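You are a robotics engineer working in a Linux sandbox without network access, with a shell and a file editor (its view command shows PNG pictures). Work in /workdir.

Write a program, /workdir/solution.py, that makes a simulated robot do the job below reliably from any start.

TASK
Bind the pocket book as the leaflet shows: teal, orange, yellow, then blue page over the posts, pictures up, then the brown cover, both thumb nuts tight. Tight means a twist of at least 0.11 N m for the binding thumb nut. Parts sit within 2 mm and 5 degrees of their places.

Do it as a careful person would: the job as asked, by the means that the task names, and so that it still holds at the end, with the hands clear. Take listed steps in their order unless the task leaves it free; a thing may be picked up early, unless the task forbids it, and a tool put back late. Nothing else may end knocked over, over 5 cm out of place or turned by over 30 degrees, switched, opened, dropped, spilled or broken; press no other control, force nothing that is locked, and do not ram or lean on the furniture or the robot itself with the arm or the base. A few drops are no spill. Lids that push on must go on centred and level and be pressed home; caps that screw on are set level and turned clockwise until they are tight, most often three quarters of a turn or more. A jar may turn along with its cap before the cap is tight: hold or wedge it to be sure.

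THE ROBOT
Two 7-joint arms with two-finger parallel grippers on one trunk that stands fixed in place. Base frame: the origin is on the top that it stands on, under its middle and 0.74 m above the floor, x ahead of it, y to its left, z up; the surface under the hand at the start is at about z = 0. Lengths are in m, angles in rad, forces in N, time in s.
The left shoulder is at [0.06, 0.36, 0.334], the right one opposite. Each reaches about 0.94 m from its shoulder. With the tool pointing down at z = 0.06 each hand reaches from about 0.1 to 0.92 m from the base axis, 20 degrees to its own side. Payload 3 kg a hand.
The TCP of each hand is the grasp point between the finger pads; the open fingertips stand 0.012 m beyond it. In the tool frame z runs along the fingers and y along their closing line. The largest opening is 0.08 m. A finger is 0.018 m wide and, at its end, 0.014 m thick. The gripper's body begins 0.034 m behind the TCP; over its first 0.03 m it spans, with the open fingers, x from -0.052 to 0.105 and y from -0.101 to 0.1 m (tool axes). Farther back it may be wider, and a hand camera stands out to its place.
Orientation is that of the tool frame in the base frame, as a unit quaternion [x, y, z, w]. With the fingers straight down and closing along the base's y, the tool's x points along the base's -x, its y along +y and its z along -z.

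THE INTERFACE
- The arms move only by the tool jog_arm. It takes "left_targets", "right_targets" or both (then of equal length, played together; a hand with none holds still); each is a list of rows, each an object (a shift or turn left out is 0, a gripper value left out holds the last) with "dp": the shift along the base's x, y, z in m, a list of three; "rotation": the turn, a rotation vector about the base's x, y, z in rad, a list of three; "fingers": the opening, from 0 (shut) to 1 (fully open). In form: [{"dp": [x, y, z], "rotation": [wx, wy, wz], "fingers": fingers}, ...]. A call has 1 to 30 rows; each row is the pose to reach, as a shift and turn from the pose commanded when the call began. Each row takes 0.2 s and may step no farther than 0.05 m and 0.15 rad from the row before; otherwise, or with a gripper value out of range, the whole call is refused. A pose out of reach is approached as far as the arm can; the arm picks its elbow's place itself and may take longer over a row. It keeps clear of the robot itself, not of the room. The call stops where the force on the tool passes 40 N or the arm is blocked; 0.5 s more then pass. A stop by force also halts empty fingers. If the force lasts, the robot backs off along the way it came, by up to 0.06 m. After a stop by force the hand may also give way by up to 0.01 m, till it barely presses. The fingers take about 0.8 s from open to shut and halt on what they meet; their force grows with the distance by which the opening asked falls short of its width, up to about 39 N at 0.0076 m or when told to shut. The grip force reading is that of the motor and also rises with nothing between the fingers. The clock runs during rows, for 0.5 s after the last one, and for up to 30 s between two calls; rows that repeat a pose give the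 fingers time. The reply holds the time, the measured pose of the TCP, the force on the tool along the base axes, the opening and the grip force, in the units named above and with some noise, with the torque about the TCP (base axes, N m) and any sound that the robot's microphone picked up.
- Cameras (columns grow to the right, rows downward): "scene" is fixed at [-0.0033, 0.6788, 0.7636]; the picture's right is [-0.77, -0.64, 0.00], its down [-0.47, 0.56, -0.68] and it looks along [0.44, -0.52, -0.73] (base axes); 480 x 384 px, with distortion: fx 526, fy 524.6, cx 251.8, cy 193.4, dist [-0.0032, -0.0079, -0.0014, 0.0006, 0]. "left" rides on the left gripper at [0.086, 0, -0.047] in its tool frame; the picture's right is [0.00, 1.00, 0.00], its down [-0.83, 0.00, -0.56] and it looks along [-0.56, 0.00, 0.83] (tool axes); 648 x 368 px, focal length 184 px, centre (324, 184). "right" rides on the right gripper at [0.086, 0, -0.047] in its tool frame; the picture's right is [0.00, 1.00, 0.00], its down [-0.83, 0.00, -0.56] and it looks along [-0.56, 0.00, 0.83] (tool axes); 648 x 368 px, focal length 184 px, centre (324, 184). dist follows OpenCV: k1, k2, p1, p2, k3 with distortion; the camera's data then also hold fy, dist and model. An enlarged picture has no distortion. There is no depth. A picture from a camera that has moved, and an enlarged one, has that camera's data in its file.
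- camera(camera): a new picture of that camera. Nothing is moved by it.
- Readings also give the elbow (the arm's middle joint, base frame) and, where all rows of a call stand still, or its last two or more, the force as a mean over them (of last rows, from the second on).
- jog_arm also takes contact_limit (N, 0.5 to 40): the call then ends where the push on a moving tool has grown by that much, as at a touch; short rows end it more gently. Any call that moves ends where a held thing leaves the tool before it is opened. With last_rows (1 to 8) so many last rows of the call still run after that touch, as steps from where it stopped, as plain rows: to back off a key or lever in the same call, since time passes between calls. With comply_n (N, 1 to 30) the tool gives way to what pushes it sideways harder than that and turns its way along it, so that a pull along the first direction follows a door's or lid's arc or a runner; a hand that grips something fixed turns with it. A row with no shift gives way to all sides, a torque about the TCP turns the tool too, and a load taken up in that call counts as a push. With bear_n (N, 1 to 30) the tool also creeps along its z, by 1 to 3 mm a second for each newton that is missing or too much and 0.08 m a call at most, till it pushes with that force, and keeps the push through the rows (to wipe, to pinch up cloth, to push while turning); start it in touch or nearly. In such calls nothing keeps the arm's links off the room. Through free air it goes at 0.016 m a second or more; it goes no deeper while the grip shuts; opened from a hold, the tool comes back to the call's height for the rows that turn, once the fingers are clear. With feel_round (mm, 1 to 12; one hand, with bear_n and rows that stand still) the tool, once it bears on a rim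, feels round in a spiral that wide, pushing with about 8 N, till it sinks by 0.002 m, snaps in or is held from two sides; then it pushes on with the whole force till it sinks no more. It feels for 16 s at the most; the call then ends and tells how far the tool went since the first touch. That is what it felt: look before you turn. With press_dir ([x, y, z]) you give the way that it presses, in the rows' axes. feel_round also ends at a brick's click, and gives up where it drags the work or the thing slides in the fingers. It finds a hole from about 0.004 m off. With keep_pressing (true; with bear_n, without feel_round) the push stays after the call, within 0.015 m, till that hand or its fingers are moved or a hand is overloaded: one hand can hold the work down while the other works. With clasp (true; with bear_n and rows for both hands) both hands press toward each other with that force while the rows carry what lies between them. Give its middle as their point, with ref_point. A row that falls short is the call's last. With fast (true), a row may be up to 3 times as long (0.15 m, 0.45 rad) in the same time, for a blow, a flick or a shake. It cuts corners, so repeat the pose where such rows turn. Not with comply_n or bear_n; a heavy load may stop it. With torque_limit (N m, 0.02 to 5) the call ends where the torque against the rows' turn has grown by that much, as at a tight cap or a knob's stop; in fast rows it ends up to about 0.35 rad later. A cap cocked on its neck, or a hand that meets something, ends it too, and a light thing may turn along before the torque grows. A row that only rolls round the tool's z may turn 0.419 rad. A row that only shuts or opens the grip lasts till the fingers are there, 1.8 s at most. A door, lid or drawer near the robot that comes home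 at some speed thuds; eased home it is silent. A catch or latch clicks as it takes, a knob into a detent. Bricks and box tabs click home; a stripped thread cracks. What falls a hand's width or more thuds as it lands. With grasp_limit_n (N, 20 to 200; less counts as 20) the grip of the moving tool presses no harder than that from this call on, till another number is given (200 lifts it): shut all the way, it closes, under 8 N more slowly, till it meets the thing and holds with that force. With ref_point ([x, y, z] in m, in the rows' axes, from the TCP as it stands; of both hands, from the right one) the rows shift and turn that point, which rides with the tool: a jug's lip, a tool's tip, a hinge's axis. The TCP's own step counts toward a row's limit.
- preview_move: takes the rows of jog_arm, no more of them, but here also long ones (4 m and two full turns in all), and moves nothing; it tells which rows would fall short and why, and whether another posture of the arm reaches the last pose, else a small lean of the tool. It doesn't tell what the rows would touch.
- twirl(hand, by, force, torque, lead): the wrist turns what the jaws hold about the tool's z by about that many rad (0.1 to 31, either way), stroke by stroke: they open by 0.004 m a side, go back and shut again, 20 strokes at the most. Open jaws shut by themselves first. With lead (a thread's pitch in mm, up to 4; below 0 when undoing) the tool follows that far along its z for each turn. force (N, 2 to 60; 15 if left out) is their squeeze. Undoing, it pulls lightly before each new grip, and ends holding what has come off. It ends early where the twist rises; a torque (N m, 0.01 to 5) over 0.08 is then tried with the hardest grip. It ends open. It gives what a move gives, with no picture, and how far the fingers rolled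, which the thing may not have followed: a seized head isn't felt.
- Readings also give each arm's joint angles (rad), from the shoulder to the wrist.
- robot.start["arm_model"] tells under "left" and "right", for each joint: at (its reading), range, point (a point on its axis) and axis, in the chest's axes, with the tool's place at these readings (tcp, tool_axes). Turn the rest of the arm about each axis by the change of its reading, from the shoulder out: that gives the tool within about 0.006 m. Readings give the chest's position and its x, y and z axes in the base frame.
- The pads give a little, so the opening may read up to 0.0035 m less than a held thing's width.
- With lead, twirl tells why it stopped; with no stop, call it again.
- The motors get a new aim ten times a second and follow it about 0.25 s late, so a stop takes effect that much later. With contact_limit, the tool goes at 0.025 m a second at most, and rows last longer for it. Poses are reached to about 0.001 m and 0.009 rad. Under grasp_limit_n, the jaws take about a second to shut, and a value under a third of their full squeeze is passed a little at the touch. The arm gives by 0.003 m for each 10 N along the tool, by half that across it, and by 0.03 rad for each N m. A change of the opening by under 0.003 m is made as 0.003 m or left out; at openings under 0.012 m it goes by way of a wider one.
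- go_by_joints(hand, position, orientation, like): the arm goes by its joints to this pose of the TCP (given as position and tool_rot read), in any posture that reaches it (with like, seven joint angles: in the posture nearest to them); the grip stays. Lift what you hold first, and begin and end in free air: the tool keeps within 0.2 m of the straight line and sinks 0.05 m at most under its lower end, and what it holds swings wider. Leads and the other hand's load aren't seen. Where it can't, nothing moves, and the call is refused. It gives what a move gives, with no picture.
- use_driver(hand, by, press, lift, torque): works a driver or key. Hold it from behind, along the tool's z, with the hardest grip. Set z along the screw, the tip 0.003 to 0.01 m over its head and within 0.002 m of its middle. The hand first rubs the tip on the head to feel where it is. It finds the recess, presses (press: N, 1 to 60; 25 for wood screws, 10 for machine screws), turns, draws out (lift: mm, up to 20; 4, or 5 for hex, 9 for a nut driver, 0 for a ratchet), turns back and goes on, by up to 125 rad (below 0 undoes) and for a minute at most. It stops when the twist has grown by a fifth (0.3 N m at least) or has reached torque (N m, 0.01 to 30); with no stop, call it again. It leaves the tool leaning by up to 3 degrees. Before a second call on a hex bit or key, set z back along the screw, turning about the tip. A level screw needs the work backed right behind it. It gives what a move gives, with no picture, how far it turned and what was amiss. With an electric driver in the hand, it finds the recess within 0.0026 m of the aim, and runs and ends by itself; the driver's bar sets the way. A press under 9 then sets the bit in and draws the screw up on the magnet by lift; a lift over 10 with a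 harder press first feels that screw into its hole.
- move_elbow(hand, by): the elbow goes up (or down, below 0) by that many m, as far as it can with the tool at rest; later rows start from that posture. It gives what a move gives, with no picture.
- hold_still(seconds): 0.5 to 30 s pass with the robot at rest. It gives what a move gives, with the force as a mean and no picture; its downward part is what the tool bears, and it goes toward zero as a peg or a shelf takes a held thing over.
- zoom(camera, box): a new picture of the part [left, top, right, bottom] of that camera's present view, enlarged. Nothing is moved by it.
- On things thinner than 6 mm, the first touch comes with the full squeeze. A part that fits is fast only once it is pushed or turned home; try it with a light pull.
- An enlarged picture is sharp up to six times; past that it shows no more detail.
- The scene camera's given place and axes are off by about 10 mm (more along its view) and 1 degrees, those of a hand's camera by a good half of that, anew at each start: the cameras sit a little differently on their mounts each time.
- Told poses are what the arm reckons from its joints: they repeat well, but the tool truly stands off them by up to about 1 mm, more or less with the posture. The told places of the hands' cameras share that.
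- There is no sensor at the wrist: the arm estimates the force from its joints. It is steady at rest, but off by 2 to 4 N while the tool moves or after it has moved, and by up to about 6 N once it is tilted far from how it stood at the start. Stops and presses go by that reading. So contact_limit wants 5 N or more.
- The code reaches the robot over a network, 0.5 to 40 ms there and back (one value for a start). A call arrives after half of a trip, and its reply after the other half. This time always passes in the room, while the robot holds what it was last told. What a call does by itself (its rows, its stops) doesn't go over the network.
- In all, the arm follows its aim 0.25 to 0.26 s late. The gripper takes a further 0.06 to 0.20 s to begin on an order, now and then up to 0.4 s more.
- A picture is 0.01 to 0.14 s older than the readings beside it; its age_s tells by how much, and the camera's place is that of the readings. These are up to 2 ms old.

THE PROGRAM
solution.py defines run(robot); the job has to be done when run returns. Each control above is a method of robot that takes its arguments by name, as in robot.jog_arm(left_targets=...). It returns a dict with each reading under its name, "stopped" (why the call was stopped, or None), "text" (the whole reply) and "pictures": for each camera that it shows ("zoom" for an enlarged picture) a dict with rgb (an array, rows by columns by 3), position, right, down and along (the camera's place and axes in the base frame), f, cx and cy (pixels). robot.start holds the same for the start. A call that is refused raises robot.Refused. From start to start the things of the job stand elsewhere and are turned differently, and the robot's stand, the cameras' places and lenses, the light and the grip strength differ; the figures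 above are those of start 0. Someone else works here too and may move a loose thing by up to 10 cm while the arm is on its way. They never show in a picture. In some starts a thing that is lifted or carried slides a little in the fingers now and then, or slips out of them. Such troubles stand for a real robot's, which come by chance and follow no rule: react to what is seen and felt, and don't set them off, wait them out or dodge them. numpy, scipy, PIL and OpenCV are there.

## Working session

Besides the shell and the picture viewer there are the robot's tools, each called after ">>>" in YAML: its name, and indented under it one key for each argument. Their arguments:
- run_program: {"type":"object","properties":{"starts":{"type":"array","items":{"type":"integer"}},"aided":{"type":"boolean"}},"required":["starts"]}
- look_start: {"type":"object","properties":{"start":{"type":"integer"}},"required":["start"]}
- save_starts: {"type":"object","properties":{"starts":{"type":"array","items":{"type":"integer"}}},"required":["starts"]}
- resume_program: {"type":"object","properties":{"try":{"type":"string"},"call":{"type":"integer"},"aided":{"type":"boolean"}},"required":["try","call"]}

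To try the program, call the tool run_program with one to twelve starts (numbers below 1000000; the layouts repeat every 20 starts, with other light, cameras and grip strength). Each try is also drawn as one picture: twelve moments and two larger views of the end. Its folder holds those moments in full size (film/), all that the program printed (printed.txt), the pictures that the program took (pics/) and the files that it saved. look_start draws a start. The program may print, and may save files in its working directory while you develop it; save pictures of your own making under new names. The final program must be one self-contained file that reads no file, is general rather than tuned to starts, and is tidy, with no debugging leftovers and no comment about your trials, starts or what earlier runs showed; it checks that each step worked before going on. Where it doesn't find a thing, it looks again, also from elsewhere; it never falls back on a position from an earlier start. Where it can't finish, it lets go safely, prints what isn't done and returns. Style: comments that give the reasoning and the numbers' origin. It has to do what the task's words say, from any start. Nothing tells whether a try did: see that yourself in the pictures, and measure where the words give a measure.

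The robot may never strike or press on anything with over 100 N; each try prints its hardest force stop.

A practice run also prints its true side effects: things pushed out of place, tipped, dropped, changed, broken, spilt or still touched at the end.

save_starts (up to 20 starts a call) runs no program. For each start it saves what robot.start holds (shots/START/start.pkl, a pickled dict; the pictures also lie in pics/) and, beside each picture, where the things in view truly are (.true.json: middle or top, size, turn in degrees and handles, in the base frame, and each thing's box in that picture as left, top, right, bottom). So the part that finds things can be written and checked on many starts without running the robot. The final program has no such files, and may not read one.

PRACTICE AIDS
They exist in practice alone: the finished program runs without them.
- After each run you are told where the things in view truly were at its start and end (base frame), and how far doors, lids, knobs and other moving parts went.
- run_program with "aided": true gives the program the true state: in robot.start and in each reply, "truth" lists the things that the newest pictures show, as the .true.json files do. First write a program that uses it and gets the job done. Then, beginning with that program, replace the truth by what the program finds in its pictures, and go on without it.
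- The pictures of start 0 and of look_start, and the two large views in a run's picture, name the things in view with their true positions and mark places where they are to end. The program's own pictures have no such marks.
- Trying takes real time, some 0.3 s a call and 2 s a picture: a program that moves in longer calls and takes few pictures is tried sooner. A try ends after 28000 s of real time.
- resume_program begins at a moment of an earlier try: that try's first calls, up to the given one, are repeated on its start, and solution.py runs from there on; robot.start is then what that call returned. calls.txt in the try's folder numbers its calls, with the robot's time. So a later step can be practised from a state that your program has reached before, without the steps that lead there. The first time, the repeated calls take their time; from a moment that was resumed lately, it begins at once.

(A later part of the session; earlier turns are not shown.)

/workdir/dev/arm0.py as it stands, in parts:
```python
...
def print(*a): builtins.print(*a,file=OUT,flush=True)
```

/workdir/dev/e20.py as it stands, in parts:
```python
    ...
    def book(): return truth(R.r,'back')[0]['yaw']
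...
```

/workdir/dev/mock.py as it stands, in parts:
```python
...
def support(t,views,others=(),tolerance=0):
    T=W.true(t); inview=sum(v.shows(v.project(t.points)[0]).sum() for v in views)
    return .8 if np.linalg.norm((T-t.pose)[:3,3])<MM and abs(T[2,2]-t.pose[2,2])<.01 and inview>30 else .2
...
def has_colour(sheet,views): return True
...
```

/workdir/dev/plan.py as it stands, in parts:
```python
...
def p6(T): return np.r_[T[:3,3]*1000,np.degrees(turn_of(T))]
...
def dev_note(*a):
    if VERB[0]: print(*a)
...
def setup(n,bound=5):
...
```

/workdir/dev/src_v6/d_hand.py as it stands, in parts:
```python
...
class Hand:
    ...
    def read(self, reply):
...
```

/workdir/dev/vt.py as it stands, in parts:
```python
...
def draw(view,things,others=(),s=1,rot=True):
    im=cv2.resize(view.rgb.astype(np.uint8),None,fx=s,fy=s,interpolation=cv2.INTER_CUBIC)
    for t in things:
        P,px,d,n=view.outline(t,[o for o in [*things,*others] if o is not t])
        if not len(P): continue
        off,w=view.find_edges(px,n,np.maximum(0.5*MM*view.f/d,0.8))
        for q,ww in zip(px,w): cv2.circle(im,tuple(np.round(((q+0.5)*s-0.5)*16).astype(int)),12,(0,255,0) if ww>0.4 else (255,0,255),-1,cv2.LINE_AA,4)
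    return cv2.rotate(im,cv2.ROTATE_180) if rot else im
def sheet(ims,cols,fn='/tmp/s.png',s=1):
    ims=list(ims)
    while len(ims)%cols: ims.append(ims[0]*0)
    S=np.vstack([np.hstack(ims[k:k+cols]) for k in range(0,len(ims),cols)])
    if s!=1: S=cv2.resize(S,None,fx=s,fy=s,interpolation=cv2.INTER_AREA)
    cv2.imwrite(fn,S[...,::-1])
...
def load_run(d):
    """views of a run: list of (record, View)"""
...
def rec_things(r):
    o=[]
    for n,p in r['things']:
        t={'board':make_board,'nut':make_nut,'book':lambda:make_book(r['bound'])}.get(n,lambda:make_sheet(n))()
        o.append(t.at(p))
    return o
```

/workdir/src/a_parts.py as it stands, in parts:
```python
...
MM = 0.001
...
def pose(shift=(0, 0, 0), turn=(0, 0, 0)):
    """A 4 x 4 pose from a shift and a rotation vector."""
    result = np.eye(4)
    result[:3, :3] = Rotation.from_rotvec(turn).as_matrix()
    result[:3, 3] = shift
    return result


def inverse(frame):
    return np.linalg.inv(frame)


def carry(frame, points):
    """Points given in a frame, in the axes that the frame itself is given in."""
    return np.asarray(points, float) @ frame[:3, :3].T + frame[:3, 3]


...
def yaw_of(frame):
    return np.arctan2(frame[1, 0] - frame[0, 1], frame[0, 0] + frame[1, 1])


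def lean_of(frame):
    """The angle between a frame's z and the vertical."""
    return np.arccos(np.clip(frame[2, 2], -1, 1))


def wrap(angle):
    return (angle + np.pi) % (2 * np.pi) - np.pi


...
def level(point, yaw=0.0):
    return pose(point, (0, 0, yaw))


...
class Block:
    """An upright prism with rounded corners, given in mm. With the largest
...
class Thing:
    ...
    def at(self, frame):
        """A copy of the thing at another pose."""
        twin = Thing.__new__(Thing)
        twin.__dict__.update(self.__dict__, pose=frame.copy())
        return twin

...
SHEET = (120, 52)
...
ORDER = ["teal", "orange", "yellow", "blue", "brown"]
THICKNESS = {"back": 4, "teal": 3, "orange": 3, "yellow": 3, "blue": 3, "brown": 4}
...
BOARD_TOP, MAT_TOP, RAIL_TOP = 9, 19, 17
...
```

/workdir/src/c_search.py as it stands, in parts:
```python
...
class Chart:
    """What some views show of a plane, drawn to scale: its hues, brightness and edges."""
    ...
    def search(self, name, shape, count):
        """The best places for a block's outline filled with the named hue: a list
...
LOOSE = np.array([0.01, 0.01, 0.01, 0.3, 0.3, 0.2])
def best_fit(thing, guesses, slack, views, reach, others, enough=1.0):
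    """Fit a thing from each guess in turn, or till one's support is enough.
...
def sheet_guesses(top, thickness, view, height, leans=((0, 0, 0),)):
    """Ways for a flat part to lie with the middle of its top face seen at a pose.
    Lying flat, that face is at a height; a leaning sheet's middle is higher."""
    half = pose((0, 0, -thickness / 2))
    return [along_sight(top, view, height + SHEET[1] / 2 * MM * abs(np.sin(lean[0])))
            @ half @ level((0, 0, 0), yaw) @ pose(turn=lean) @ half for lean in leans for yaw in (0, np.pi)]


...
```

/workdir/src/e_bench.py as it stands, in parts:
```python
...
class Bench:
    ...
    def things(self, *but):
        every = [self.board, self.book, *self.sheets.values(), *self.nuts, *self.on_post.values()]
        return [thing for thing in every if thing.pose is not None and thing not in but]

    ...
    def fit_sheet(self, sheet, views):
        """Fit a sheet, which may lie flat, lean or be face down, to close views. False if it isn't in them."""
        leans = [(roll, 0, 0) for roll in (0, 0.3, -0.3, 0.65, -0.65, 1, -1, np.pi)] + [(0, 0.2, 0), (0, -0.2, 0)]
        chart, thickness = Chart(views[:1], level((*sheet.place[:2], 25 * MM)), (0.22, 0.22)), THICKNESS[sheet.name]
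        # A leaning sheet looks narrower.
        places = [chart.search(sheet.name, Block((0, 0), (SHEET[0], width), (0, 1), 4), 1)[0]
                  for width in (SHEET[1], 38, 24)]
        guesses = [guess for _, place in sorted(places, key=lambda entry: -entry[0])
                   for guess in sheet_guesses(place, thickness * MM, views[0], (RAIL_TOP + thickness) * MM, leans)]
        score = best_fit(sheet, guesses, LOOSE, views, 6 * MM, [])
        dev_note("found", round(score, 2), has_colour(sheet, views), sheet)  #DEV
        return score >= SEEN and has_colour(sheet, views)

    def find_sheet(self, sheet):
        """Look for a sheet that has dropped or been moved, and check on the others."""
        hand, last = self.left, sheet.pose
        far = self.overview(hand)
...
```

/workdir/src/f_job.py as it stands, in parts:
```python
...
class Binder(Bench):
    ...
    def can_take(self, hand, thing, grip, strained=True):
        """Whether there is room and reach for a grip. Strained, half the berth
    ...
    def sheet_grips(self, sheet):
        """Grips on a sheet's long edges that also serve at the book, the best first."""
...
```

```bash
cd /workdir; for s in 222 226; do echo == $s; grep -v "posts \[\| track \|preview\|swivel\|raised" runs/044_start$s/dbg.txt | cut -c1-200 | sed -n '/drop nut/,$p' | head -70; done
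```

```text
== 222
424 502.2 SETBACK TEST drop nut
431 506.1 book 0.73 moved [-0.54  0.32  0.05  0.39 -0.8   0.13] book@[322.4 126.3  18.1  -0.5  -0.6   0.4] err[ 0.3  0.4 -1.2] yaw 0.4 tilt 1/0
442 508.0    elbow would reach -0.496
451 509.4    elbow would reach -0.496
451 509.4    no way to right [245.37 167.02  91.51 158.47 -42.46  49.02]
454 512.2 book miss 0.6
459 516.6 nuts [(1.33, [0.417, -0.159, 0.009]), (1.17, [0.286, 0.173, 0.008]), (-0.51, [0.338, 0.097, 0.017]), (-0.57, [0.55, 0.2, 0.0])]
466 524.7 found 0.57 nut@[303.1 138.7  28.  -75.6  76.   64.6] err[ 10.1   2.6 -21.1] tilt 99/46
472 529.9 found 0.52 nut@[336.5 102.6  39.2 107.2  74.3 -38.3] err[ 43.5 -46.1 -12.9] tilt 126/46
478 541.6 found 0.58 nut@[ 569.2  172.9   16.1 -130.5    0.   123.9] err[269.2  29.9 -32.2] tilt 93/46
478 541.6 SETBACK no loose nut is to be seen
485 548.9 book 0.79 moved [ 0.78 -0.04  0.35 -0.13  1.08  0.11] book@[323.2 126.2  18.4  -0.6   0.5   0.5] err[ 1.3  0.4 -0.9] yaw 0.5 tilt 1/0
491 553.7 book miss 0.5
497 557.8 nuts [(1.68, [0.418, -0.159, 0.009]), (0.3, [0.29, 0.156, 0.017]), (-0.48, [0.339, 0.096, 0.017]), (-0.57, [0.698, 0.054, 0.0])]
504 565.3 found 0.82 nut@[289.4 142.4  43.4  -2.   43.6   0.9] err[ 1.3 -0.3  0.5] tilt 44/46
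508 567.7 grip [ -0.   0.  18.   0. 180.   0.] 0.038 at [ 301.58  142.96   55.99    3.6  -134.41    1.28]
516 580.2 held nut [  0.06   0.85  19.    -0.1  179.29   0.68] 0.013
517 580.2 book 0.79 moved [-0.99 -0.93 -0.6   0.57 -0.47 -0.34] book@[322.2 125.3  17.8  -0.1   0.    0.1] err[ 0.2 -0.7 -1.5] yaw 0.1 tilt 0/0
519 583.1    move right at [ 287.4   138.7    64.9  -163.5   -75.01   -0.18] miss [0.18 0.35 9.49] F [-0.9  0.2  2.5] stopped in row 5 (right hand): the force on the tool changed by as much as was ask
519 583.1 touch 0 0.005 0.49 stopped in row 5 (ri
522 586.6    move right at [283.2  141.8   61.9  163.83  74.27  -0.54] miss [-0.24  0.18  6.49] F [-0.8 -0.4  1.2] stopped in row 6 (right hand): the force on the tool changed by as much as was asked;
522 586.6 touch 0.0 0 -2.51 stopped in row 6 (ri
522 586.6 ON POST nut@[ 283.8  141.2   42.9   -1.5   -0.  -131.3] err[-0.1 -0.7 -1.1] tilt 1/0
522 586.6 END elbows {'left': [array([0.05, 0.21, 0.54]), array([0.29, 0.38, 0.66])], 'right': [array([ 0.03, -0.41,  0.44]), array([ 0.33, -0.07,  0.66])]} cpu 175
== 226
302 371.2 SETBACK TEST drop nut
309 375.9 book 0.7 moved [ 0.2   0.09 -0.89  0.12  0.18 -0.06] book@[270.5  24.9  17.6  -0.5   0.3  -0.1] err[-0.5 -0.  -1.7] yaw -0.1 tilt 1/0
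315 379.6 book miss 1.3
321 385.6 nuts [(1.76, [0.355, -0.376, 0.0]), (0.82, [0.241, 0.036, 0.037]), (-0.1, [0.649, 0.024, 0.0])]
327 390.8 found 0.79 nut@[236.4  38.3  42.7  15.9  38.   -6.7] err[-0.4  0.3  0. ] tilt 41/42
331 393.8 grip [ -3.5    0.    17.29   0.   157.08   0.  ] 0.038 at [ 243.97   35.01   58.47  -36.51 -157.91   -5.47]
336 399.5 stand [335.   -80.     9.97  -3.53   0.94 159.96] -0.4
347 412.9 found 0.83 nut@[332.9 -78.9   9.1  -1.4   1.7   0. ] err[0.1 0.2 0.1] tilt 2/0
351 414.9 grip [   0.     -0.     18.   -155.88   90.      0.  ] 0.038 at [ 332.96  -78.59   26.44 -155.55   89.81    1.3 ]
357 421.4    move right at [308.3  -49.2   71.8  172.48 -51.08  -0.9 ] miss [ 76.02 -89.82  -4.88] F [ 0.4 -1.8 -0.7] stopped in row 7 (right hand): the held thing left the tool; the commanded pose is
357 421.4 SETBACK the right hand was stopped: stopped in row 7 (right hand): the held thing left the tool; the commanded pose is now the measured one
365 426.6 book 0.73 moved [ 0.22  0.06  0.94  0.62 -0.32  0.01] book@[270.7  25.   18.5   0.2  -0.   -0.1] err[-0.3 -0.1 -0.8] yaw -0.1 tilt 0/0
371 430.2 book miss 1.4
377 436.6 nuts [(1.78, [0.357, -0.376, 0.0]), (-0.1, [0.651, 0.024, 0.0])]
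377 436.6 SETBACK the right hand can't get a close look at the nut
383 442.4 book 0.79 moved [-0.8   0.22 -0.13 -0.32  0.15 -0.01] book@[269.9  25.2  18.4  -0.2   0.1  -0.1] err[-1.1  0.2 -0.9] yaw -0.1 tilt 0/0
389 445.9 book miss 0.6
394 448.2 nuts [(1.6, [0.357, -0.377, 0.0]), (1.39, [0.321, -0.064, 0.008]), (0.22, [0.663, -0.055, 0.0])]
400 453.2 found 0.4 nut@[ 324.  -104.2    7.9   -1.8   10.2  176.6] err[-5.1 48.6 -1.1] tilt 7/0
400 453.2 SETBACK the right hand can't get a close look at the nut
407 460.9 book 0.79 moved [-0.19  0.15  0.24  0.05  0.16  0.03] book@[269.7  25.3  18.7  -0.1   0.3  -0.1] err[-1.2  0.4 -0.6] yaw -0.1 tilt 0/0
413 464.4 book miss 0.4
418 467.1 nuts [(1.74, [0.357, -0.374, 0.0]), (1.15, [0.329, -0.151, 0.008]), (-0.1, [0.651, 0.024, 0.0])]
424 473.0 found 0.8 nut@[ 328.1 -150.6    7.7    1.3   -1.1    0.1] err[-1.   1.2 -1.3] tilt 2/0
428 474.2 grip [ -0.    -0.    18.   -90.   155.88   0.  ] 0.038 at [ 327.97 -151.04   26.14  -89.49  155.01    0.98]
435 484.9 held nut [  2.08  -1.05  17.45 -89.59 155.48  -0.24] 0.009
436 484.9 book 0.7 moved [ 1.    0.25 -0.47  0.09 -0.2   0.18] book@[270.7  25.6  18.2  -0.    0.1   0.1] err[-0.3  0.6 -1.1] yaw 0.1 tilt 0/0
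438 487.7    move right at [235.6   36.    62.9  162.86  76.66   0.18] miss [-0.34  0.27  8.78] F [ 0.2  1.6 -1.1] stopped in row 5 (right hand): the force on the tool changed by as much as was asked;
438 487.7 touch 0 0.005 -0.22 stopped in row 5 (ri
441 491.2    move right at [232.6   39.6   60.   163.1   76.15   0.18] miss [0.49 0.66 5.88] F [-0.7 -1.6 -0.8] stopped in row 6 (right hand): the force on the tool changed by as much as was asked; th
441 491.2 touch 0.0 0 -3.12 stopped in row 6 (ri
441 491.2 ON POST nut@[233.2  41.9  42.6   0.5   0.5 170.2] err[ 0.2  0.9 -1.4] tilt 0/0
441 491.2 END elbows {'left': [array([0.04, 0.16, 0.51]), array([0.25, 0.39, 0.66])], 'right': [array([ 0.02, -0.37,  0.54]), array([ 0.29, -0.18,  0.66])]} cpu 136
```

```bash
cd /workdir; cat dev/vt.py | head -40; cat dev/t36.py; sed -n '/^def support/,/^def fit/p' src/b_sight.py; sed -n '/def outline/,/^def /p' src/b_sight.py | head -70
```

```text
import sys,pickle,time,types,glob
import numpy as np, cv2
np.set_printoptions(precision=2,suppress=True,linewidth=200)
for f in sorted(glob.glob('/workdir/src/[a-c]_*.py')): exec(compile(open(f).read(),f,'exec'))
PALM=Thing('p',make_palm().blocks[:1])
def H(): return types.SimpleNamespace(correction=np.eye(4))
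def mkview(t,hand,w=0.08): return View(t[2],hand,[make_fingers(w).at(t[3]),PALM.at(t[3])])
def p6(T): return np.r_[T[:3,3]*1000,np.degrees(turn_of(T))]
def tr(truth,name): return [t for t in truth if name in t['name']]
def tpose(t):
    dy=0.004 if 'tabbed' in t['name'] else 0
    T=level((t['centre'][0],t['centre'][1],t['foot_top_z'][0]),np.radians(t['yaw']+90))
    return T@pose((0,dy,0))
def draw(view,things,others=(),s=1,rot=True):
    im=cv2.resize(view.rgb.astype(np.uint8),None,fx=s,fy=s,interpolation=cv2.INTER_CUBIC)
    for t in things:
        P,px,d,n=view.outline(t,[o for o in [*things,*others] if o is not t])
        if not len(P): continue
        off,w=view.find_edges(px,n,np.maximum(0.5*MM*view.f/d,0.8))
        for q,ww in zip(px,w): cv2.circle(im,tuple(np.round(((q+0.5)*s-0.5)*16).astype(int)),12,(0,255,0) if ww>0.4 else (255,0,255),-1,cv2.LINE_AA,4)
    return cv2.rotate(im,cv2.ROTATE_180) if rot else im
def sheet(ims,cols,fn='/tmp/s.png',s=1):
    ims=list(ims)
    while len(ims)%cols: ims.append(ims[0]*0)
    S=np.vstack([np.hstack(ims[k:k+cols]) for k in range(0,len(ims),cols)])
    if s!=1: S=cv2.resize(S,None,fx=s,fy=s,interpolation=cv2.INTER_AREA)
    cv2.imwrite(fn,S[...,::-1])
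def ortho(view,T,x0,x1,y0,y1,z,res):
    xs=np.arange(x1,x0,-res); ys=np.arange(y1,y0,-res)
    X,Y=np.meshgrid(xs,ys,indexing='ij'); P=carry(T,np.stack([X,Y,0*X+z],-1)*MM)
    return view.colours(view.project(P)[0]).astype(np.uint8)
def resid(thing,views,sel,others=()):
    out=[]
    for v in views:
        P,px,d,n=v.outline(thing,others)
        if not len(P): continue
        off,w=v.find_edges(px,n,np.maximum(0.6*MM*v.f/d,1)); loc=carry(inverse(thing.pose),P)*1000
        for name,f,outward in sel:
            m=f(loc)&(w>0.3)
            if m.any():
"""fit_sheet + overview search on recorded dropped sheets"""
import os; os.environ['OMP_NUM_THREADS']='1'; os.environ['OPENBLAS_NUM_THREADS']='1'
exec(open('/workdir/dev/vt.py').read()); exec(open('/workdir/dev/plan.py').read())
import re
def err(s,truth):
    t=[t for t in truth or [] if s.name in t['name']]
    if not t: return ''
    mid=carry(s.pose,(0,0,.002) if s.name=='brown' else (0,-.004,.0015))
    return 'err %s tilt %d/%d yaw %d'%(np.round((mid-t[0]['centre'])*1000,1),np.degrees(lean_of(s.pose)),t[0]['tilt'],np.degrees(wrap(yaw_of(s.pose)-np.radians(t[0]['yaw']+90))))
for d in sys.argv[1].split(','):
    R=load_run('/workdir/runs/'+d); b,_=setup(int(d.split('start')[1])%20,0)
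    calls=[(int(m[1]),m[2]) for m in re.finditer(r'^ *(\d+) +\S+ found \S+ (teal|orange|yellow|blue|brown)@',open('/workdir/runs/%s/dbg.txt'%d).read(),re.M)]
    if '207' in d: calls=calls[:4]
    for c,name in calls[:7]:
        k=[i for i,(r,v) in enumerate(R) if r['call']<=c][-1]; s=make_sheet(name); far=[v for r,v in R[k-4:k-1]]
        t0=time.time(); chart=Chart(far,level((.35,.1,.021)),(.6,1.2)); pl=chart.search(name,s.blocks[0],2); ok=b.spot(s,chart,far)
        print(d,c,name,'spot',[round(float(p[0]),2) for p in pl],err(s,R[k][0]['truth']) if ok else None,end=' | ')
        if '207' in d and name=='yellow': k+=2; s.pose=level((.32,.249,.025))
        elif not ok: s.pose=[t for t in rec_things(R[k][0]) if t.name==name][0].pose
        views=[R[k-1][1],R[k][1]]; ok=b.fit_sheet(s,views)
        print(ok,round(support(s,views),2),err(s,R[k][0]['truth']),'%.0fs'%(time.time()-t0),flush=True)
def support(thing, views, others=(), tolerance=0.5 * MM):
    """The share of a thing's visible edges that the pictures bear out."""
    weights = [np.zeros(10)]   # a glimpse of a few points is no proof
    for view in views:
        _, pixels, depth, normals = view.outline(thing, others)
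        if len(pixels):
            weights.append(view.find_edges(pixels, normals, np.maximum(tolerance * view.f / depth, 0.8))[1])
    return np.concatenate(weights).mean()


def fit(things, slacks, views, reach, others=(), calibrate=False):
    def outline(self, thing, others):
        """The visible points of a thing's edges: places, pixels, depths and
        the edges' normals in the picture."""
        eye = self.frame[:3, 3]
        points, tangents = thing.edges(eye)
        pixels, depth = self.project(points)
        along = self.project(points + MM * tangents)[0] - pixels
        # An edge that runs toward the camera is too short in the picture to tell anything.
        keep = self.shows(pixels) & (np.linalg.norm(along, axis=1) > 0.25 * MM * self.f / depth)
        for hider in [thing, *self.hiders, *others]:
            if keep.any():
                keep[keep] = ~hider.hides(points[keep], eye)
        return points[keep], pixels[keep], depth[keep], unit(along[keep]) @ [[0, 1], [-1, 0]]

    def find_edges(self, pixels, normals, spread):
        """Look across each expected edge for steps in colour. Gives how far off
        they lie (a mean that favours strong steps within about spread pixels)
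        and a weight from 0 to 1 for having found one."""
        blur = max(1.0, 0.12 * spread.mean())
        reach = int(2.5 * spread.mean() + 3 * blur + 2)
        offsets = np.arange(-reach, reach + 1)
        line = pixels[:, None] + offsets[:, None] * normals[:, None]
        aside = 1.5 * blur * (normals @ [[0, 1], [-1, 0]])[:, None]
        profile = sum(self.colours(line + k * aside) for k in (-1, 0, 1)) / 3
        slope = ndimage.gaussian_filter1d(profile, blur, axis=1, order=1) * 2.5 * max(blur, 1.3)
        # A shadow changes brightness but hardly hue, so a change of hue counts more.
        smooth = ndimage.gaussian_filter1d(profile, blur, axis=1)
        tone = unit(smooth + 10)
        plain = (slope ** 2).sum(2)
        hue = plain - (slope * tone).sum(2) ** 2
        step = np.sqrt(np.maximum(plain + 6 * hue, 0))
        before, here, after = step[:, :-2], step[:, 1:-1], step[:, 2:]
        peak = (here > before) & (here >= after)
        where = offsets[1:-1] + peak * (after - before) / np.maximum(4 * here - 2 * before - 2 * after, 1e-9)
        here = here / (smooth[:, 1:-1].mean(2) + 40)
        # Wood grain and camera noise give steps of up to about 0.15.
        strength = peak * here ** 3 / (here ** 3 + 0.25 ** 3) * np.sqrt(here / (here.max(1, keepdims=True) + 1e-9))
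        votes = strength * np.exp(-0.5 * (where / spread[:, None]) ** 2)
        total = votes.sum(1)
        return (votes * where).sum(1) / (total + 1e-9), np.minimum(total, 1)


def support(thing, views, others=(), tolerance=0.5 * MM):
```

```bash
cd /workdir; cat > dev/t39.py <<'E'
"""all guesses of fit_sheet at one recorded look"""
import os; os.environ['OMP_NUM_THREADS']='1'; os.environ['OPENBLAS_NUM_THREADS']='1'
exec(open('/workdir/dev/vt.py').read()); exec(open('/workdir/dev/plan.py').read())
d,c,name=sys.argv[1],int(sys.argv[2]),sys.argv[3]
R=load_run('/workdir/runs/'+d); b,_=setup(int(d.split('start')[1])%20,0)
k=[i for i,(r,v) in enumerate(R) if r['call']<=c][-1]; views=[R[k-1][1],R[k][1]]
s=[t for t in rec_things(R[k][0]) if t.name==name][0]; others=[t for t in rec_things(R[k][0]) if t.name not in(name,'board','nut')]
print([t for t in R[k][0]['truth'] if name in t['name']])
leans = [(roll, 0, 0) for roll in (0, 0.3, -0.3, 0.65, -0.65, 1, -1, np.pi)] + [(0, 0.2, 0), (0, -0.2, 0)]
chart, thickness = Chart(views[:1], level((*s.place[:2], 25 * MM)), (0.22, 0.22)), THICKNESS[s.name]
places = [chart.search(s.name, Block((0, 0), (SHEET[0], width), (0, 1), 4), 1)[0] for width in (SHEET[1], 38, 24)]
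res=[]
for _, place in places:
    for g in sheet_guesses(place, thickness * MM, views[0], (RAIL_TOP + thickness) * MM, leans):
        t=s.at(g); sc=best_fit(t,[g],LOOSE,views,6*MM,[]); res.append((sc,t,g))
res.sort(key=lambda r:-r[0])
for sc,t,g in res[:14]: print(round(sc,2),round(support(t,views,others),2),np.round(p6(t.pose)),'from',np.round(p6(g)))
up=[r for r in res if r[1].pose[2,2]>0][0][1]
sheet([draw(v,[t],s=1,rot=False)[:368,:648] if v.rgb.shape[:2]==(368,648) else cv2.resize(draw(v,[t],rot=False),(648,368)) for t in (res[0][1],up) for v in views],2)
E
python3 dev/t39.py 044_start228 201 blue
```

```text
[{'name': 'blue tabbed page', 'centre': [0.335, 0.233, 0.017], 'size': [0.06, 0.12, 0.003], 'yaw': -85.0, 'tilt': 12, 'foot_top_z': [0.009, 0.026]}]
0.68 0.76 [ 335.  237.   18.    8. -179.   19.] from [ 336.  235.   20.    8. -180.   -0.]
0.49 0.52 [335. 234.  11. -12.  -5.   7.] from [336. 235.  17.   0. -11.   5.]
0.48 0.51 [335. 235.  16. -15.   0.   7.] from [336. 235.  17.   0.   0.   5.]
0.47 0.5 [335. 235.  16. -15.   0.   7.] from [335. 235.  17.  -0.  11.   5.]
0.46 0.48 [335. 234.  16. -15.   0.   7.] from [336. 234.  25. -17.  -1.   5.]
0.46 0.48 [335. 234.  16. -15.   0.   7.] from [335. 235.  25.  17.   1.   5.]
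0.44 0.46 [335. 234.  16. -16.   0.   7.] from [336. 234.  33. -37.  -2.   5.]
0.44 0.45 [335. 234.  16. -16.   0.   8.] from [336. 228.  17.   0.   0.   0.]
0.43 0.45 [335. 234.  16. -16.   0.   8.] from [335. 228.  17.   0.  11.   0.]
0.43 0.45 [335. 234.  16. -16.   0.   8.] from [335. 228.  25. -17.   0.   0.]
0.41 0.42 [335. 234.  16. -17.   0.   8.] from [335. 234.  40. -57.  -2.   5.]
0.41 0.42 [335. 234.  16. -17.   0.   8.] from [335. 228.  33. -37.   0.   0.]
0.41 0.41 [335. 234.  17. -17.   0.   9.] from [336. 222.  25. -17.  -1.   5.]
0.4 0.4 [335. 234.  16. -16.   0.   8.] from [335. 229.  25.  17.   0.   0.]
```

View /tmp/s.png

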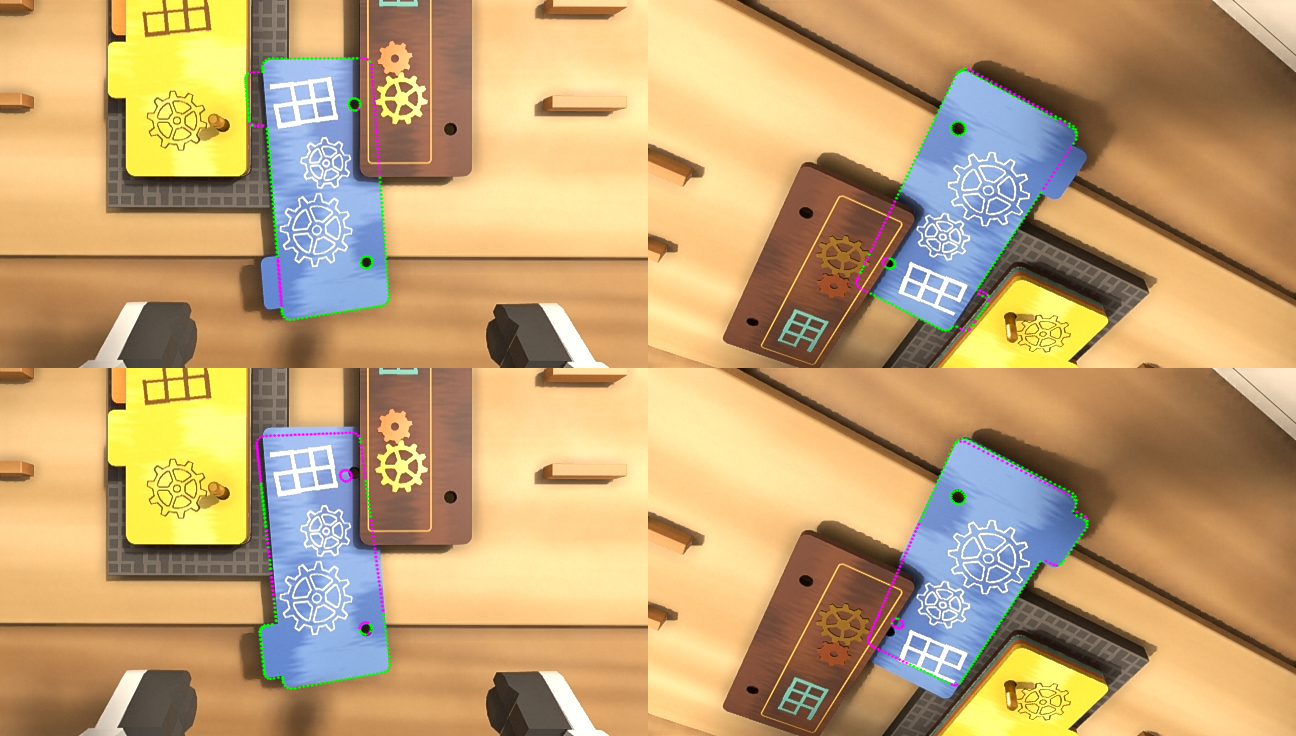

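```bash
cd /workdir; python3 - <<'E'
p='src/e_bench.py'; s=open(p).read()
old='''        score = best_fit(sheet, guesses, LOOSE, views, 6 * MM, [])
        dev_note("found", round(score, 2), has_colour(sheet, views), sheet)  #DEV
'''
new='''        best_fit(sheet, guesses, LOOSE, views, 6 * MM, [])
        # The outline fits all four ways round; only the tab and the holes tell them apart.
        half = pose((0, 0, thickness * MM / 2))
        guesses = [sheet.pose @ half @ pose(turn=turn) @ inverse(half) for turn in [(0, 0, 0), *np.pi * np.eye(3)]]
        score = best_fit(sheet, guesses, LOOSE, views, 1.5 * MM, self.things(sheet, self.board))
        dev_note("found", round(score, 2), has_colour(sheet, views), sheet)  #DEV
'''
assert old in s; open(p,'w').write(s.replace(old,new))
E
cat > dev/t40.py <<'E'
"""fit_sheet on recorded dropped sheets, with the believed neighbours"""
import os; os.environ['OMP_NUM_THREADS']='1'; os.environ['OPENBLAS_NUM_THREADS']='1'
exec(open('/workdir/dev/vt.py').read()); exec(open('/workdir/dev/plan.py').read())
import re
def err(s,truth):
    t=[t for t in truth or [] if s.name in t['name']]
    if not t: return ''
    mid=carry(s.pose,(0,0,.002) if s.name=='brown' else (0,-.004,.0015))
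    return 'err %s tilt %d/%d yaw %d'%(np.round((mid-t[0]['centre'])*1000,1),np.degrees(lean_of(s.pose)),t[0]['tilt'],np.degrees(wrap(yaw_of(s.pose)-np.radians(t[0]['yaw']+90))))
for d in sys.argv[1].split(','):
    R=load_run('/workdir/runs/'+d); b,_=setup(int(d.split('start')[1])%20,0)
    calls=[(int(m[1]),m[3],m[2]) for m in re.finditer(r'^ *(\d+) +\S+ found (\S+) (?:\w+ )?(teal|orange|yellow|blue|brown)@',open('/workdir/runs/%s/dbg.txt'%d).read(),re.M)]
    for c,name,old in calls[:6]:
        k=[i for i,(r,v) in enumerate(R) if r['call']<=c][-1]; T=rec_things(R[k][0]); t0=time.time()
        b.sheets={t.name:t for t in T if t.name in ORDER}; b.book=[t for t in T if t.name=='book'][0]; b.nuts=[]; s=b.sheets[name]
        views=[R[k-1][1],R[k][1]]; ok=b.fit_sheet(s,views)
        print(d,c,name,old,'->',ok,round(support(s,views,b.things(s,b.board)),2),err(s,R[k][0]['truth']),'%.0fs'%(time.time()-t0),flush=True)
        if '228' in d and c==201:
            b.bound=3; b.posts=b.book.pose; b.left.correction=R[k][0]['correction']
            g=next((g for st in (False,True) for g in b.sheet_grips(s) if b.can_take(b.left,s,g,st)),None); print('   grip',g and p6(g.pose))
E
(timeout 250 python3 dev/t40.py 044_start228,044_start222,043_start202 > /tmp/a.txt 2>&1 &); timeout 250 python3 dev/t40.py 044_start226,044_start227,043_start208,043_start206; sleep 15; cat /tmp/a.txt
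```

```text
044_start226 88 yellow 0.85 -> True 0.85 err [-0.5  0.2  0.6] tilt 1/1 yaw 0 8s
044_start226 116 yellow 0.91 -> True 0.91 err [-0.6 -0.6  0.8] tilt 1/1 yaw 0 9s
044_start226 152 yellow 0.81 -> True 0.86 err [-0.4 -0.3 -0.4] tilt 0/0 yaw 0 9s
044_start226 176 blue 0.81 -> True 0.81 err [-0.9 -0.3 -0.1] tilt 1/2 yaw 0 10s
044_start226 204 blue 0.88 -> True 0.88 err [-1.1  0.1 -0.2] tilt 2/3 yaw 0 9s
044_start227 44 teal 0.81 -> True 0.81 err [-0.6  0.1  0.4] tilt 6/5 yaw 0 10s
044_start227 122 yellow 0.69 -> True 0.69 err [-0.2 -0.4 -0.6] tilt 51/52 yaw 0 9s
044_start227 153 yellow 0.79 -> True 0.82 err [0.3 0.1 0.3] tilt 20/21 yaw 0 8s
044_start227 184 yellow 0.7 -> True 0.77 err [-0.1  0.1  0.1] tilt 11/12 yaw 0 8s
044_start227 215 yellow 0.78 -> True 0.86 err [ 0.5 -0.7  0.5] tilt 11/12 yaw 0 8s
043_start208 44 teal 0.81 -> True 0.81 err [-0.2 -0.2 -0.6] tilt 2/2 yaw 0 8s
043_start208 98 orange 0.85 -> True 0.85 err [-0.4  0.2  0.4] tilt 7/7 yaw 0 8s
043_start206 66 orange 0.81 -> True 0.81 err [-0.3  0.2  0.4] tilt 25/27 yaw 0 8s
043_start206 162 brown 0.86 -> True 0.89 err [-0.5  0.2  0.8] tilt 18/19 yaw 0 12s
043_start206 190 brown 0.93 -> True 0.93 err [-0.4  0.4  0.5] tilt 13/14 yaw 0 13s
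043_start206 217 brown 0.91 -> True 0.91 err [-0.6 -0.1  0.2] tilt 12/14 yaw 0 14s
044_start228 45 teal 0.91 -> True 0.91 err [-0.   0.   0.3] tilt 13/14 yaw 0 10s
044_start228 144 blue 0.86 -> True 0.86 err [ 0.1  0.  -0.1] tilt 41/41 yaw 0 9s
044_start228 173 blue 0.57 -> True 0.84 err [ 0.3 -0.4  0.5] tilt 13/13 yaw 0 9s
044_start228 201 blue 0.68 -> True 0.88 err [ 0.3 -0.7  0.7] tilt 12/12 yaw 0 11s
   grip [  42.     -4.     16.02   -0.   -154.22   -0.  ]
044_start228 218 blue 0.66 -> True 0.85 err [ 0.4 -0.5  0.4] tilt 12/12 yaw 0 9s
044_start228 235 blue 0.68 -> True 0.89 err [ 0.5 -0.9  0.5] tilt 11/12 yaw 0 9s
044_start222 66 orange 0.82 -> True 0.82 err [-0.2 -0.4 -0.1] tilt 21/22 yaw 0 9s
044_start222 92 orange 0.83 -> True 0.85 err [-0.4 -0.6  0.1] tilt 17/18 yaw 0 8s
044_start222 119 orange 0.84 -> True 0.89 err [-0.   0.1  0.5] tilt 11/12 yaw -1 9s
044_start222 228 brown 0.76 -> True 0.76 err [ 0.4  0.3 -0.4] tilt 35/35 yaw 0 13s
044_start222 255 brown 0.73 -> True 0.73 err [0.4 0.4 0.9] tilt 25/26 yaw -1 14s
044_start222 281 brown 0.82 -> True 0.82 err [ 0.3 -0.3  0.3] tilt 13/14 yaw 0 12s
043_start202 44 teal 0.9 -> True 0.9 err [0.1 0.2 0. ] tilt 47/48 yaw 0 9s
043_start202 71 teal 0.8 -> True 0.84 err [-0.6  0.5  0.2] tilt 14/15 yaw 0 8s
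043_start202 98 teal 0.81 -> True 0.87 err [-0.6 -0.4 -0.3] tilt 13/13 yaw 0 9s
043_start202 193 blue 0.72 -> True 0.72 err [-0.2 -0.5 -0. ] tilt 32/33 yaw 0 9s
043_start202 219 blue 0.73 -> True 0.81 err [-0.6  0.3  0.1] tilt 12/13 yaw 0 8s
```

```bash
cd /workdir; python3 dev/build.py final; awk 'length>116' solution.py; python3 - <<'E'
import ast,re,collections
s=open('solution.py').read(); t=ast.parse(s)
words=collections.Counter(re.findall(r'[A-Za-z_]\w*',s))
for n in ast.walk(t):
    if isinstance(n,(ast.FunctionDef,ast.ClassDef)) and words[n.name]<2: print('unused',n.name)
    if isinstance(n,ast.Name) and isinstance(n.ctx,ast.Store) and words[n.id]<2: print('unused var',n.id)
    if isinstance(n,ast.Attribute) and isinstance(n.ctx,ast.Store) and words[n.attr]<2: print('unused attr',n.attr)
E
grep -n -i "dev_\|trial\|start [0-9]\|earlier run\|open(\|debug" solution.py; cat src/d_hand.py
```

```text
1933 lines
1548:    def is_open(self, point, nut):
1565:                cost = 10 * (not self.is_open(path[0].place, nut)) + np.linalg.norm(path[0].place - HANDY) / 0.03
1584:            if not self.is_open(spot, nut):


# ---------------------------------------------------------------- the hands

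# How far each joint is to stay from its stops, in rad.
EASY = (0.2, 0.2, 0.2, 0.06, 2.0, 0.55, 0.4)
STRAINED = (0.2, 0.2, 2.1, 0.06, 1.5, 0.2, 0.4)


class Setback(Exception):
    """A step didn't work; the hand withdraws, looks again and tries anew."""


class Cramped(Setback):
    """The fingers find no room at a thing."""


class Hand:
    """One arm with its gripper and camera."""

    FULL_OPENING = 0.08

    def __init__(self, robot, side):
        self.robot, self.side = robot, side
        self.sense = 1 if side == "right" else -1   # the left arm's joints are mirrored
        self.load, self.grip = None, None   # the thing in the grip, and its pose in the tool frame
        self.source = None                  # the tool's pose when it took that thing
        self.shut = False
        self.read(robot.start)
        self.aim, self.landings = self.pose.copy(), 0
        self.lens = View(robot.start["pictures"][side], self)
        self.mount = inverse(self.pose) @ self.lens.told
        self.correction = np.eye(4)
        self.wood = None
        self.surveys = 0
        self.palm = make_palm().at(np.eye(4))
        self.model = {key: np.array(value, float) for key, value in robot.start["arm_model"][side].items()}
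        self.chest = np.array(robot.start["chest position"])
        self.shoulder = self.chest + self.model["point"][0]

    def read(self, reply):
        side, self.reply = self.side, reply
        self.pose = pose(reply[f"{side}_position"], Rotation.from_quat(reply[f"{side}_tool_rot"]).as_rotvec())
        self.opening = reply[f"{side}_gripper_width"]
        self.fingers = make_fingers(self.opening).at(np.eye(4))
        self.force = np.array(reply.get(f"{side}_mean force", reply[f"{side}_contact_force"]))  #DEV
        self.angles, self.elbow = np.array(reply[f"{side}_joint angles"]), np.array(reply[f"{side}_elbow"])
        self.stopped = reply.get("stopped")
        if self.load:
            self.load.pose = self.pose @ self.grip

    def bearing(self, point):
        """The direction from the shoulder to a point."""
        return np.arctan2(*(point - self.shoulder)[1::-1])

    def heading(self, frame):
        """A tool pose's yaw, counted so that the wrist needn't pass its stop
        between any two. The middle of its range lies 0.8 rad off the bearing."""
        middle = self.bearing(frame[:3, 3]) + 0.8 * self.sense
        return middle + wrap(yaw_of(frame @ tool((0, 0, 0))) - middle)

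    def posture(self, angles, goal, elbow_up):
        """The joint angles nearest to some that bring the tool to a pose, and the
        elbow's place; None if there are none. With elbow_up, joint 3 is kept at 0."""
        model, straight = self.model, 0.3 * elbow_up * np.eye(7)[2]
        for _ in range(25):
            frame, points, axes = pose(self.chest), [], []
            for point, axis, angle in zip(model["point"], unit(model["axis"]), angles - model["at"]):
                points.append(carry(frame, point))
                axes.append(frame[:3, :3] @ axis)
                joint = pose(point, angle * axis)
                joint[:3, 3] -= joint[:3, :3] @ point
                frame = frame @ joint
            tip = carry(frame, model["tcp"])
            turn = turn_of(goal[:3, :3] @ model["tool_axes"] @ frame[:3, :3].T)
            error = np.array([*(goal[:3, 3] - tip), *(0.3 * turn), -straight @ angles])
            if np.abs(error).max() < MM:
                return angles, points[3]
            slopes = np.vstack([np.cross(axes, tip - np.array(points)).T, 0.3 * np.transpose(axes), straight])
            step = slopes.T @ np.linalg.solve(slopes @ slopes.T + 1e-4 * np.eye(7), error)
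            angles = angles + step / max(1, 2 * np.abs(step).max())
        return None, None

    def reaches(self, goal, strained=False):
        """Whether the arm gets to a pose with its elbow up and its joints well inside
        their ranges. Strained, it may also straighten its wrist and swing its elbow a little."""
        bearing, (low, high) = self.bearing(goal[:3, 3]), self.model["range"].T
        guess = np.array([self.sense * bearing, 0.3, 0, 2.4, 0, 0.8, self.sense * (bearing - self.heading(goal))])
        angles, _ = self.posture(guess, goal, True)
        if angles is not None and (np.minimum(angles - low, high - angles) > EASY).all():
            return True
        angles, _ = self.posture(guess, goal, False) if strained else (None, None)
        return angles is not None and (np.minimum(angles - low, high - angles) > STRAINED).all()

    def elbow_path(self, rows):
        """Where the elbow will pass on some rows, given that the robot moves its joints as little as it can."""
        angles, path = self.angles, [self.elbow]
        for row in rows:
            angles, elbow = self.posture(angles, row, False)
            if angles is None:
                break
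            path.append(elbow)

    def way(self, start, goal, step):
        """The rows from one pose to another."""
        shift, yaw = goal[:3, 3] - start[:3, 3], self.heading(goal) - self.heading(start)
        count = int(np.ceil(abs(yaw) / 0.41))
        upright = np.linalg.norm(start[:3, 2] + UP) + np.linalg.norm(goal[:3, 2] + UP) < 0.03
        if upright and abs(yaw) > 0.15 and np.linalg.norm(shift) < count * MM:
            # A roll about the tool's own z may go at 0.419 rad a row, other turns at 0.15.
            turns = [start @ level((0, 0, 0), -yaw * k / count) for k in range(1, count + 1)]
        else:
            rest = turn_of(inverse(start) @ level((0, 0, 0), -yaw) @ goal)
            angle = np.linalg.norm(rest + yaw * start[2, :3])
            angle = max(angle, np.linalg.norm(rest + yaw * goal[2, :3]))
            count = int(np.ceil(max(np.linalg.norm(shift) / step, angle / 0.135, 1)))
            turns = [level((0, 0, 0), yaw * k / count) @ start @ pose(turn=rest * k / count)
                     for k in range(1, count + 1)]
        for k, row in enumerate(turns, 1):
            row[:3, 3] = start[:3, 3] + shift * k / count
        return turns

    def rows(self, goals, step=0.04):
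        """The rows through some poses. The arm lags and would cut corners, so each pose comes twice."""
        rows = [self.aim]
        for goal in goals:
            rows += self.way(rows[-1], goal, step)
            rows.append(rows[-1])
        return rows[1:]

    def targets(self, rows):
        """Rows as the robot takes them. Past half a turn, a rotation vector must go on growing."""
        turn, targets = np.zeros(3), []
        for row in rows:
            short = turn_of(row @ inverse(self.aim))
            turn = min(short, short - 2 * np.pi * unit(short), key=lambda way: np.linalg.norm(way - turn))
            targets.append({"dp": (row[:3, 3] - self.aim[:3, 3]).tolist(), "rotation": turn.tolist()})
        return targets

    def can_pass(self, *goals):
        """Whether the robot expects to get through some poses; it keeps wide of its own arms."""
        rows = self.rows(goals)
        rows = rows[::-1 - len(rows) // 31][::-1]   # a call has 30 rows at most
        reply = self.robot.preview_move(**{f"{self.side}_targets": self.targets(rows)})
        return "fall short" not in reply["text"]

    def move(self, *goals, step=0.04, opening=None, pressing=False, **limits):
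        """Go through poses in straight lines. False if the robot stopped or fell short.

        Rows count from the pose last commanded, which the robot doesn't tell and
        changes at a stop. So that pose is learned again from where the next moves
        land, unless they are pressing and so land short on purpose."""
        rows = self.rows(goals, step)
        for first in range(0, len(rows), 30):
            targets = self.targets(rows[first:first + 30])
            if opening is not None:
                targets[0]["fingers"], self.shut = opening / self.FULL_OPENING, False
            reply = self.robot.jog_arm(**{f"{self.side}_targets": targets}, **limits)
            self.read(reply)
            self.aim = rows[first:first + 30][-1]
            miss = inverse(self.aim) @ self.pose
            if not self.stopped and "out of reach" in reply["text"] and (
                    np.linalg.norm(miss[:3, 3]) > 2 * MM or np.linalg.norm(turn_of(miss)) > 0.02):
                self.stopped = "its goal is out of reach"
            dev_move(self, self.aim, reply)  #DEV
            if self.stopped:
                self.aim, self.landings = self.pose.copy(), 0
                return False
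        if not pressing:
            self.landings = min(self.landings + 1, 6) if np.linalg.norm(miss[:3, 3]) < 3 * MM else 1
            self.aim = self.aim @ pose(miss[:3, 3] / self.landings, turn_of(miss) / self.landings)
        return True

    def go(self, *goals, **options):
        """A move through free air, which has to arrive."""
        if not self.move(*goals, **options):
            raise Setback(f"the {self.side} hand was stopped: {self.stopped}")
        if np.linalg.norm((self.pose - goals[-1])[:3, 3]) > 10 * MM:
            raise Setback(f"the {self.side} hand fell short of its goal")

    def feel(self, *goals, step=5 * MM, **options):
        """A slow move that ends at a touch; True if there was none. The force
        reading is off by up to 4 N in motion, so a touch is 7 N."""
        return self.move(*goals, step=step, contact_limit=7, **options)

    def set_fingers(self, opening, squeeze=200):
        row = {"fingers": opening / self.FULL_OPENING}
        self.read(self.robot.jog_arm(**{f"{self.side}_targets": [row]}, grasp_limit_n=squeeze))
        self.shut = opening == 0

    def grasp(self, width, squeeze):
        """Shut on a thing of known width. The pads give, so the opening may read 3.5 mm less."""
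        self.set_fingers(0, squeeze)
        if not -3.5 * MM < self.opening - width < 1.5 * MM:
            raise Setback(f"the {self.side} hand's grip reads {self.opening:.4f} m instead of {width:.4f} m")

    def raise_elbow(self, drift):
        """Moving as little as it can, the arm lets its elbow drift sideways, which shows
        in joint 3. Puts the elbow up again if that is more than drift; True if it did."""
        if abs(self.angles[2]) < drift:
            return False
        dev_note("   swivel", self.side, self.angles, self.elbow)  #DEV
        self.read(self.robot.move_elbow(hand=self.side, by=0.3))
        dev_note("   raised", self.angles, self.elbow, p6(inverse(self.aim) @ self.pose))  #DEV
        return True

    def camera_to(self, point, distance, yaw, tilt):
        """The tool pose that has a point in the middle of the camera's picture."""
        camera = tool((0, 0, 0), yaw, tilt) @ self.mount @ self.correction
        return tool(point - carry(camera, (0, 0, distance)), yaw, tilt)

    def picture(self, box):
        size = self.lens.rgb.shape[1::-1]
        box = [int(np.clip(value, 0, limit)) for value, limit in zip(box, size * 2)]
        reply = self.robot.zoom(camera=self.side, box=box)
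        body = Thing("body", self.palm.blocks[:1])
        view = View(reply["pictures"]["zoom"], self, [self.fingers.at(self.pose), body.at(self.pose)])
        dev_view(self, view, reply)  #DEV
        return view

    def look(self, *things, margin=8 * MM):
        """An enlarged picture of where some things are believed to be."""
        self.lens.told = self.pose @ self.mount
        pixels, depth = self.lens.project(np.concatenate([thing.points for thing in things]))
        border = (margin * self.lens.f / depth)[:, None]
        size = np.array(self.lens.rgb.shape[1::-1])
        # Past six times an enlargement shows no more, so no box is smaller than a sixth.
        low = np.clip((pixels - border).min(0), 0, size * 5 / 6)
        high = np.clip((pixels + border).max(0), size / 6, size)
        middle, half = (low + high) / 2, np.maximum((high - low) / 2, size / 12)
        return self.picture([*(middle - half), *(middle + half)])
```

```bash
cd /workdir; (timeout 200 python3 dev/mock.py 13,14 > /tmp/m1.txt 2>&1 &) ; timeout 200 python3 dev/mock.py 16,4 drop > /tmp/m2.txt 2>&1; sleep 5; cat /tmp/m1.txt /tmp/m2.txt
```

```text
L16 drop0 bound 5 gaps [] book off 0.0 t 171 calls 163 elbow -0.36/-0.72 cpu 5 ['yellow'] 
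      1 x Setback: the left hand was stopped: the held thing left the tool
L4 drop0 bound 5 gaps [] book off 0.0 t 191 calls 189 elbow -0.36/-0.68 cpu 5 ['yellow', 'blue'] 
      2 x Setback: the left hand was stopped: the held thing left the tool
```

```bash
cd /workdir; sleep 20; cat /tmp/m1.txt; cp solution.py dev/final_v7.py; rm -rf dev/src_v7; cp -r src dev/src_v7; grep -c DEV solution.py
```

```text
L13 0 bound 5 gaps [-0.5, -0.5] book off 0.5 t 858 calls 687 elbow -0.39/-0.62 cpu 17  {'left HITS palm': 346, 'right HITS palm': 349}
      2 x The pads slip on the nut after 13 strokes.
      1 x The pads slip on the nut after 0 strokes.
L14 0 bound 5 gaps [-0.5, -0.5] book off 0.1 t 810 calls 643 elbow -0.38/-0.57 cpu 14  {'left HITS palm': 334, 'right HITS palm': 337}
      1 x The pads slip on the nut after 13 strokes.
      1 x The pads slip on the nut after 9 strokes.
      1 x The pads slip on the nut after 0 strokes.
0
```

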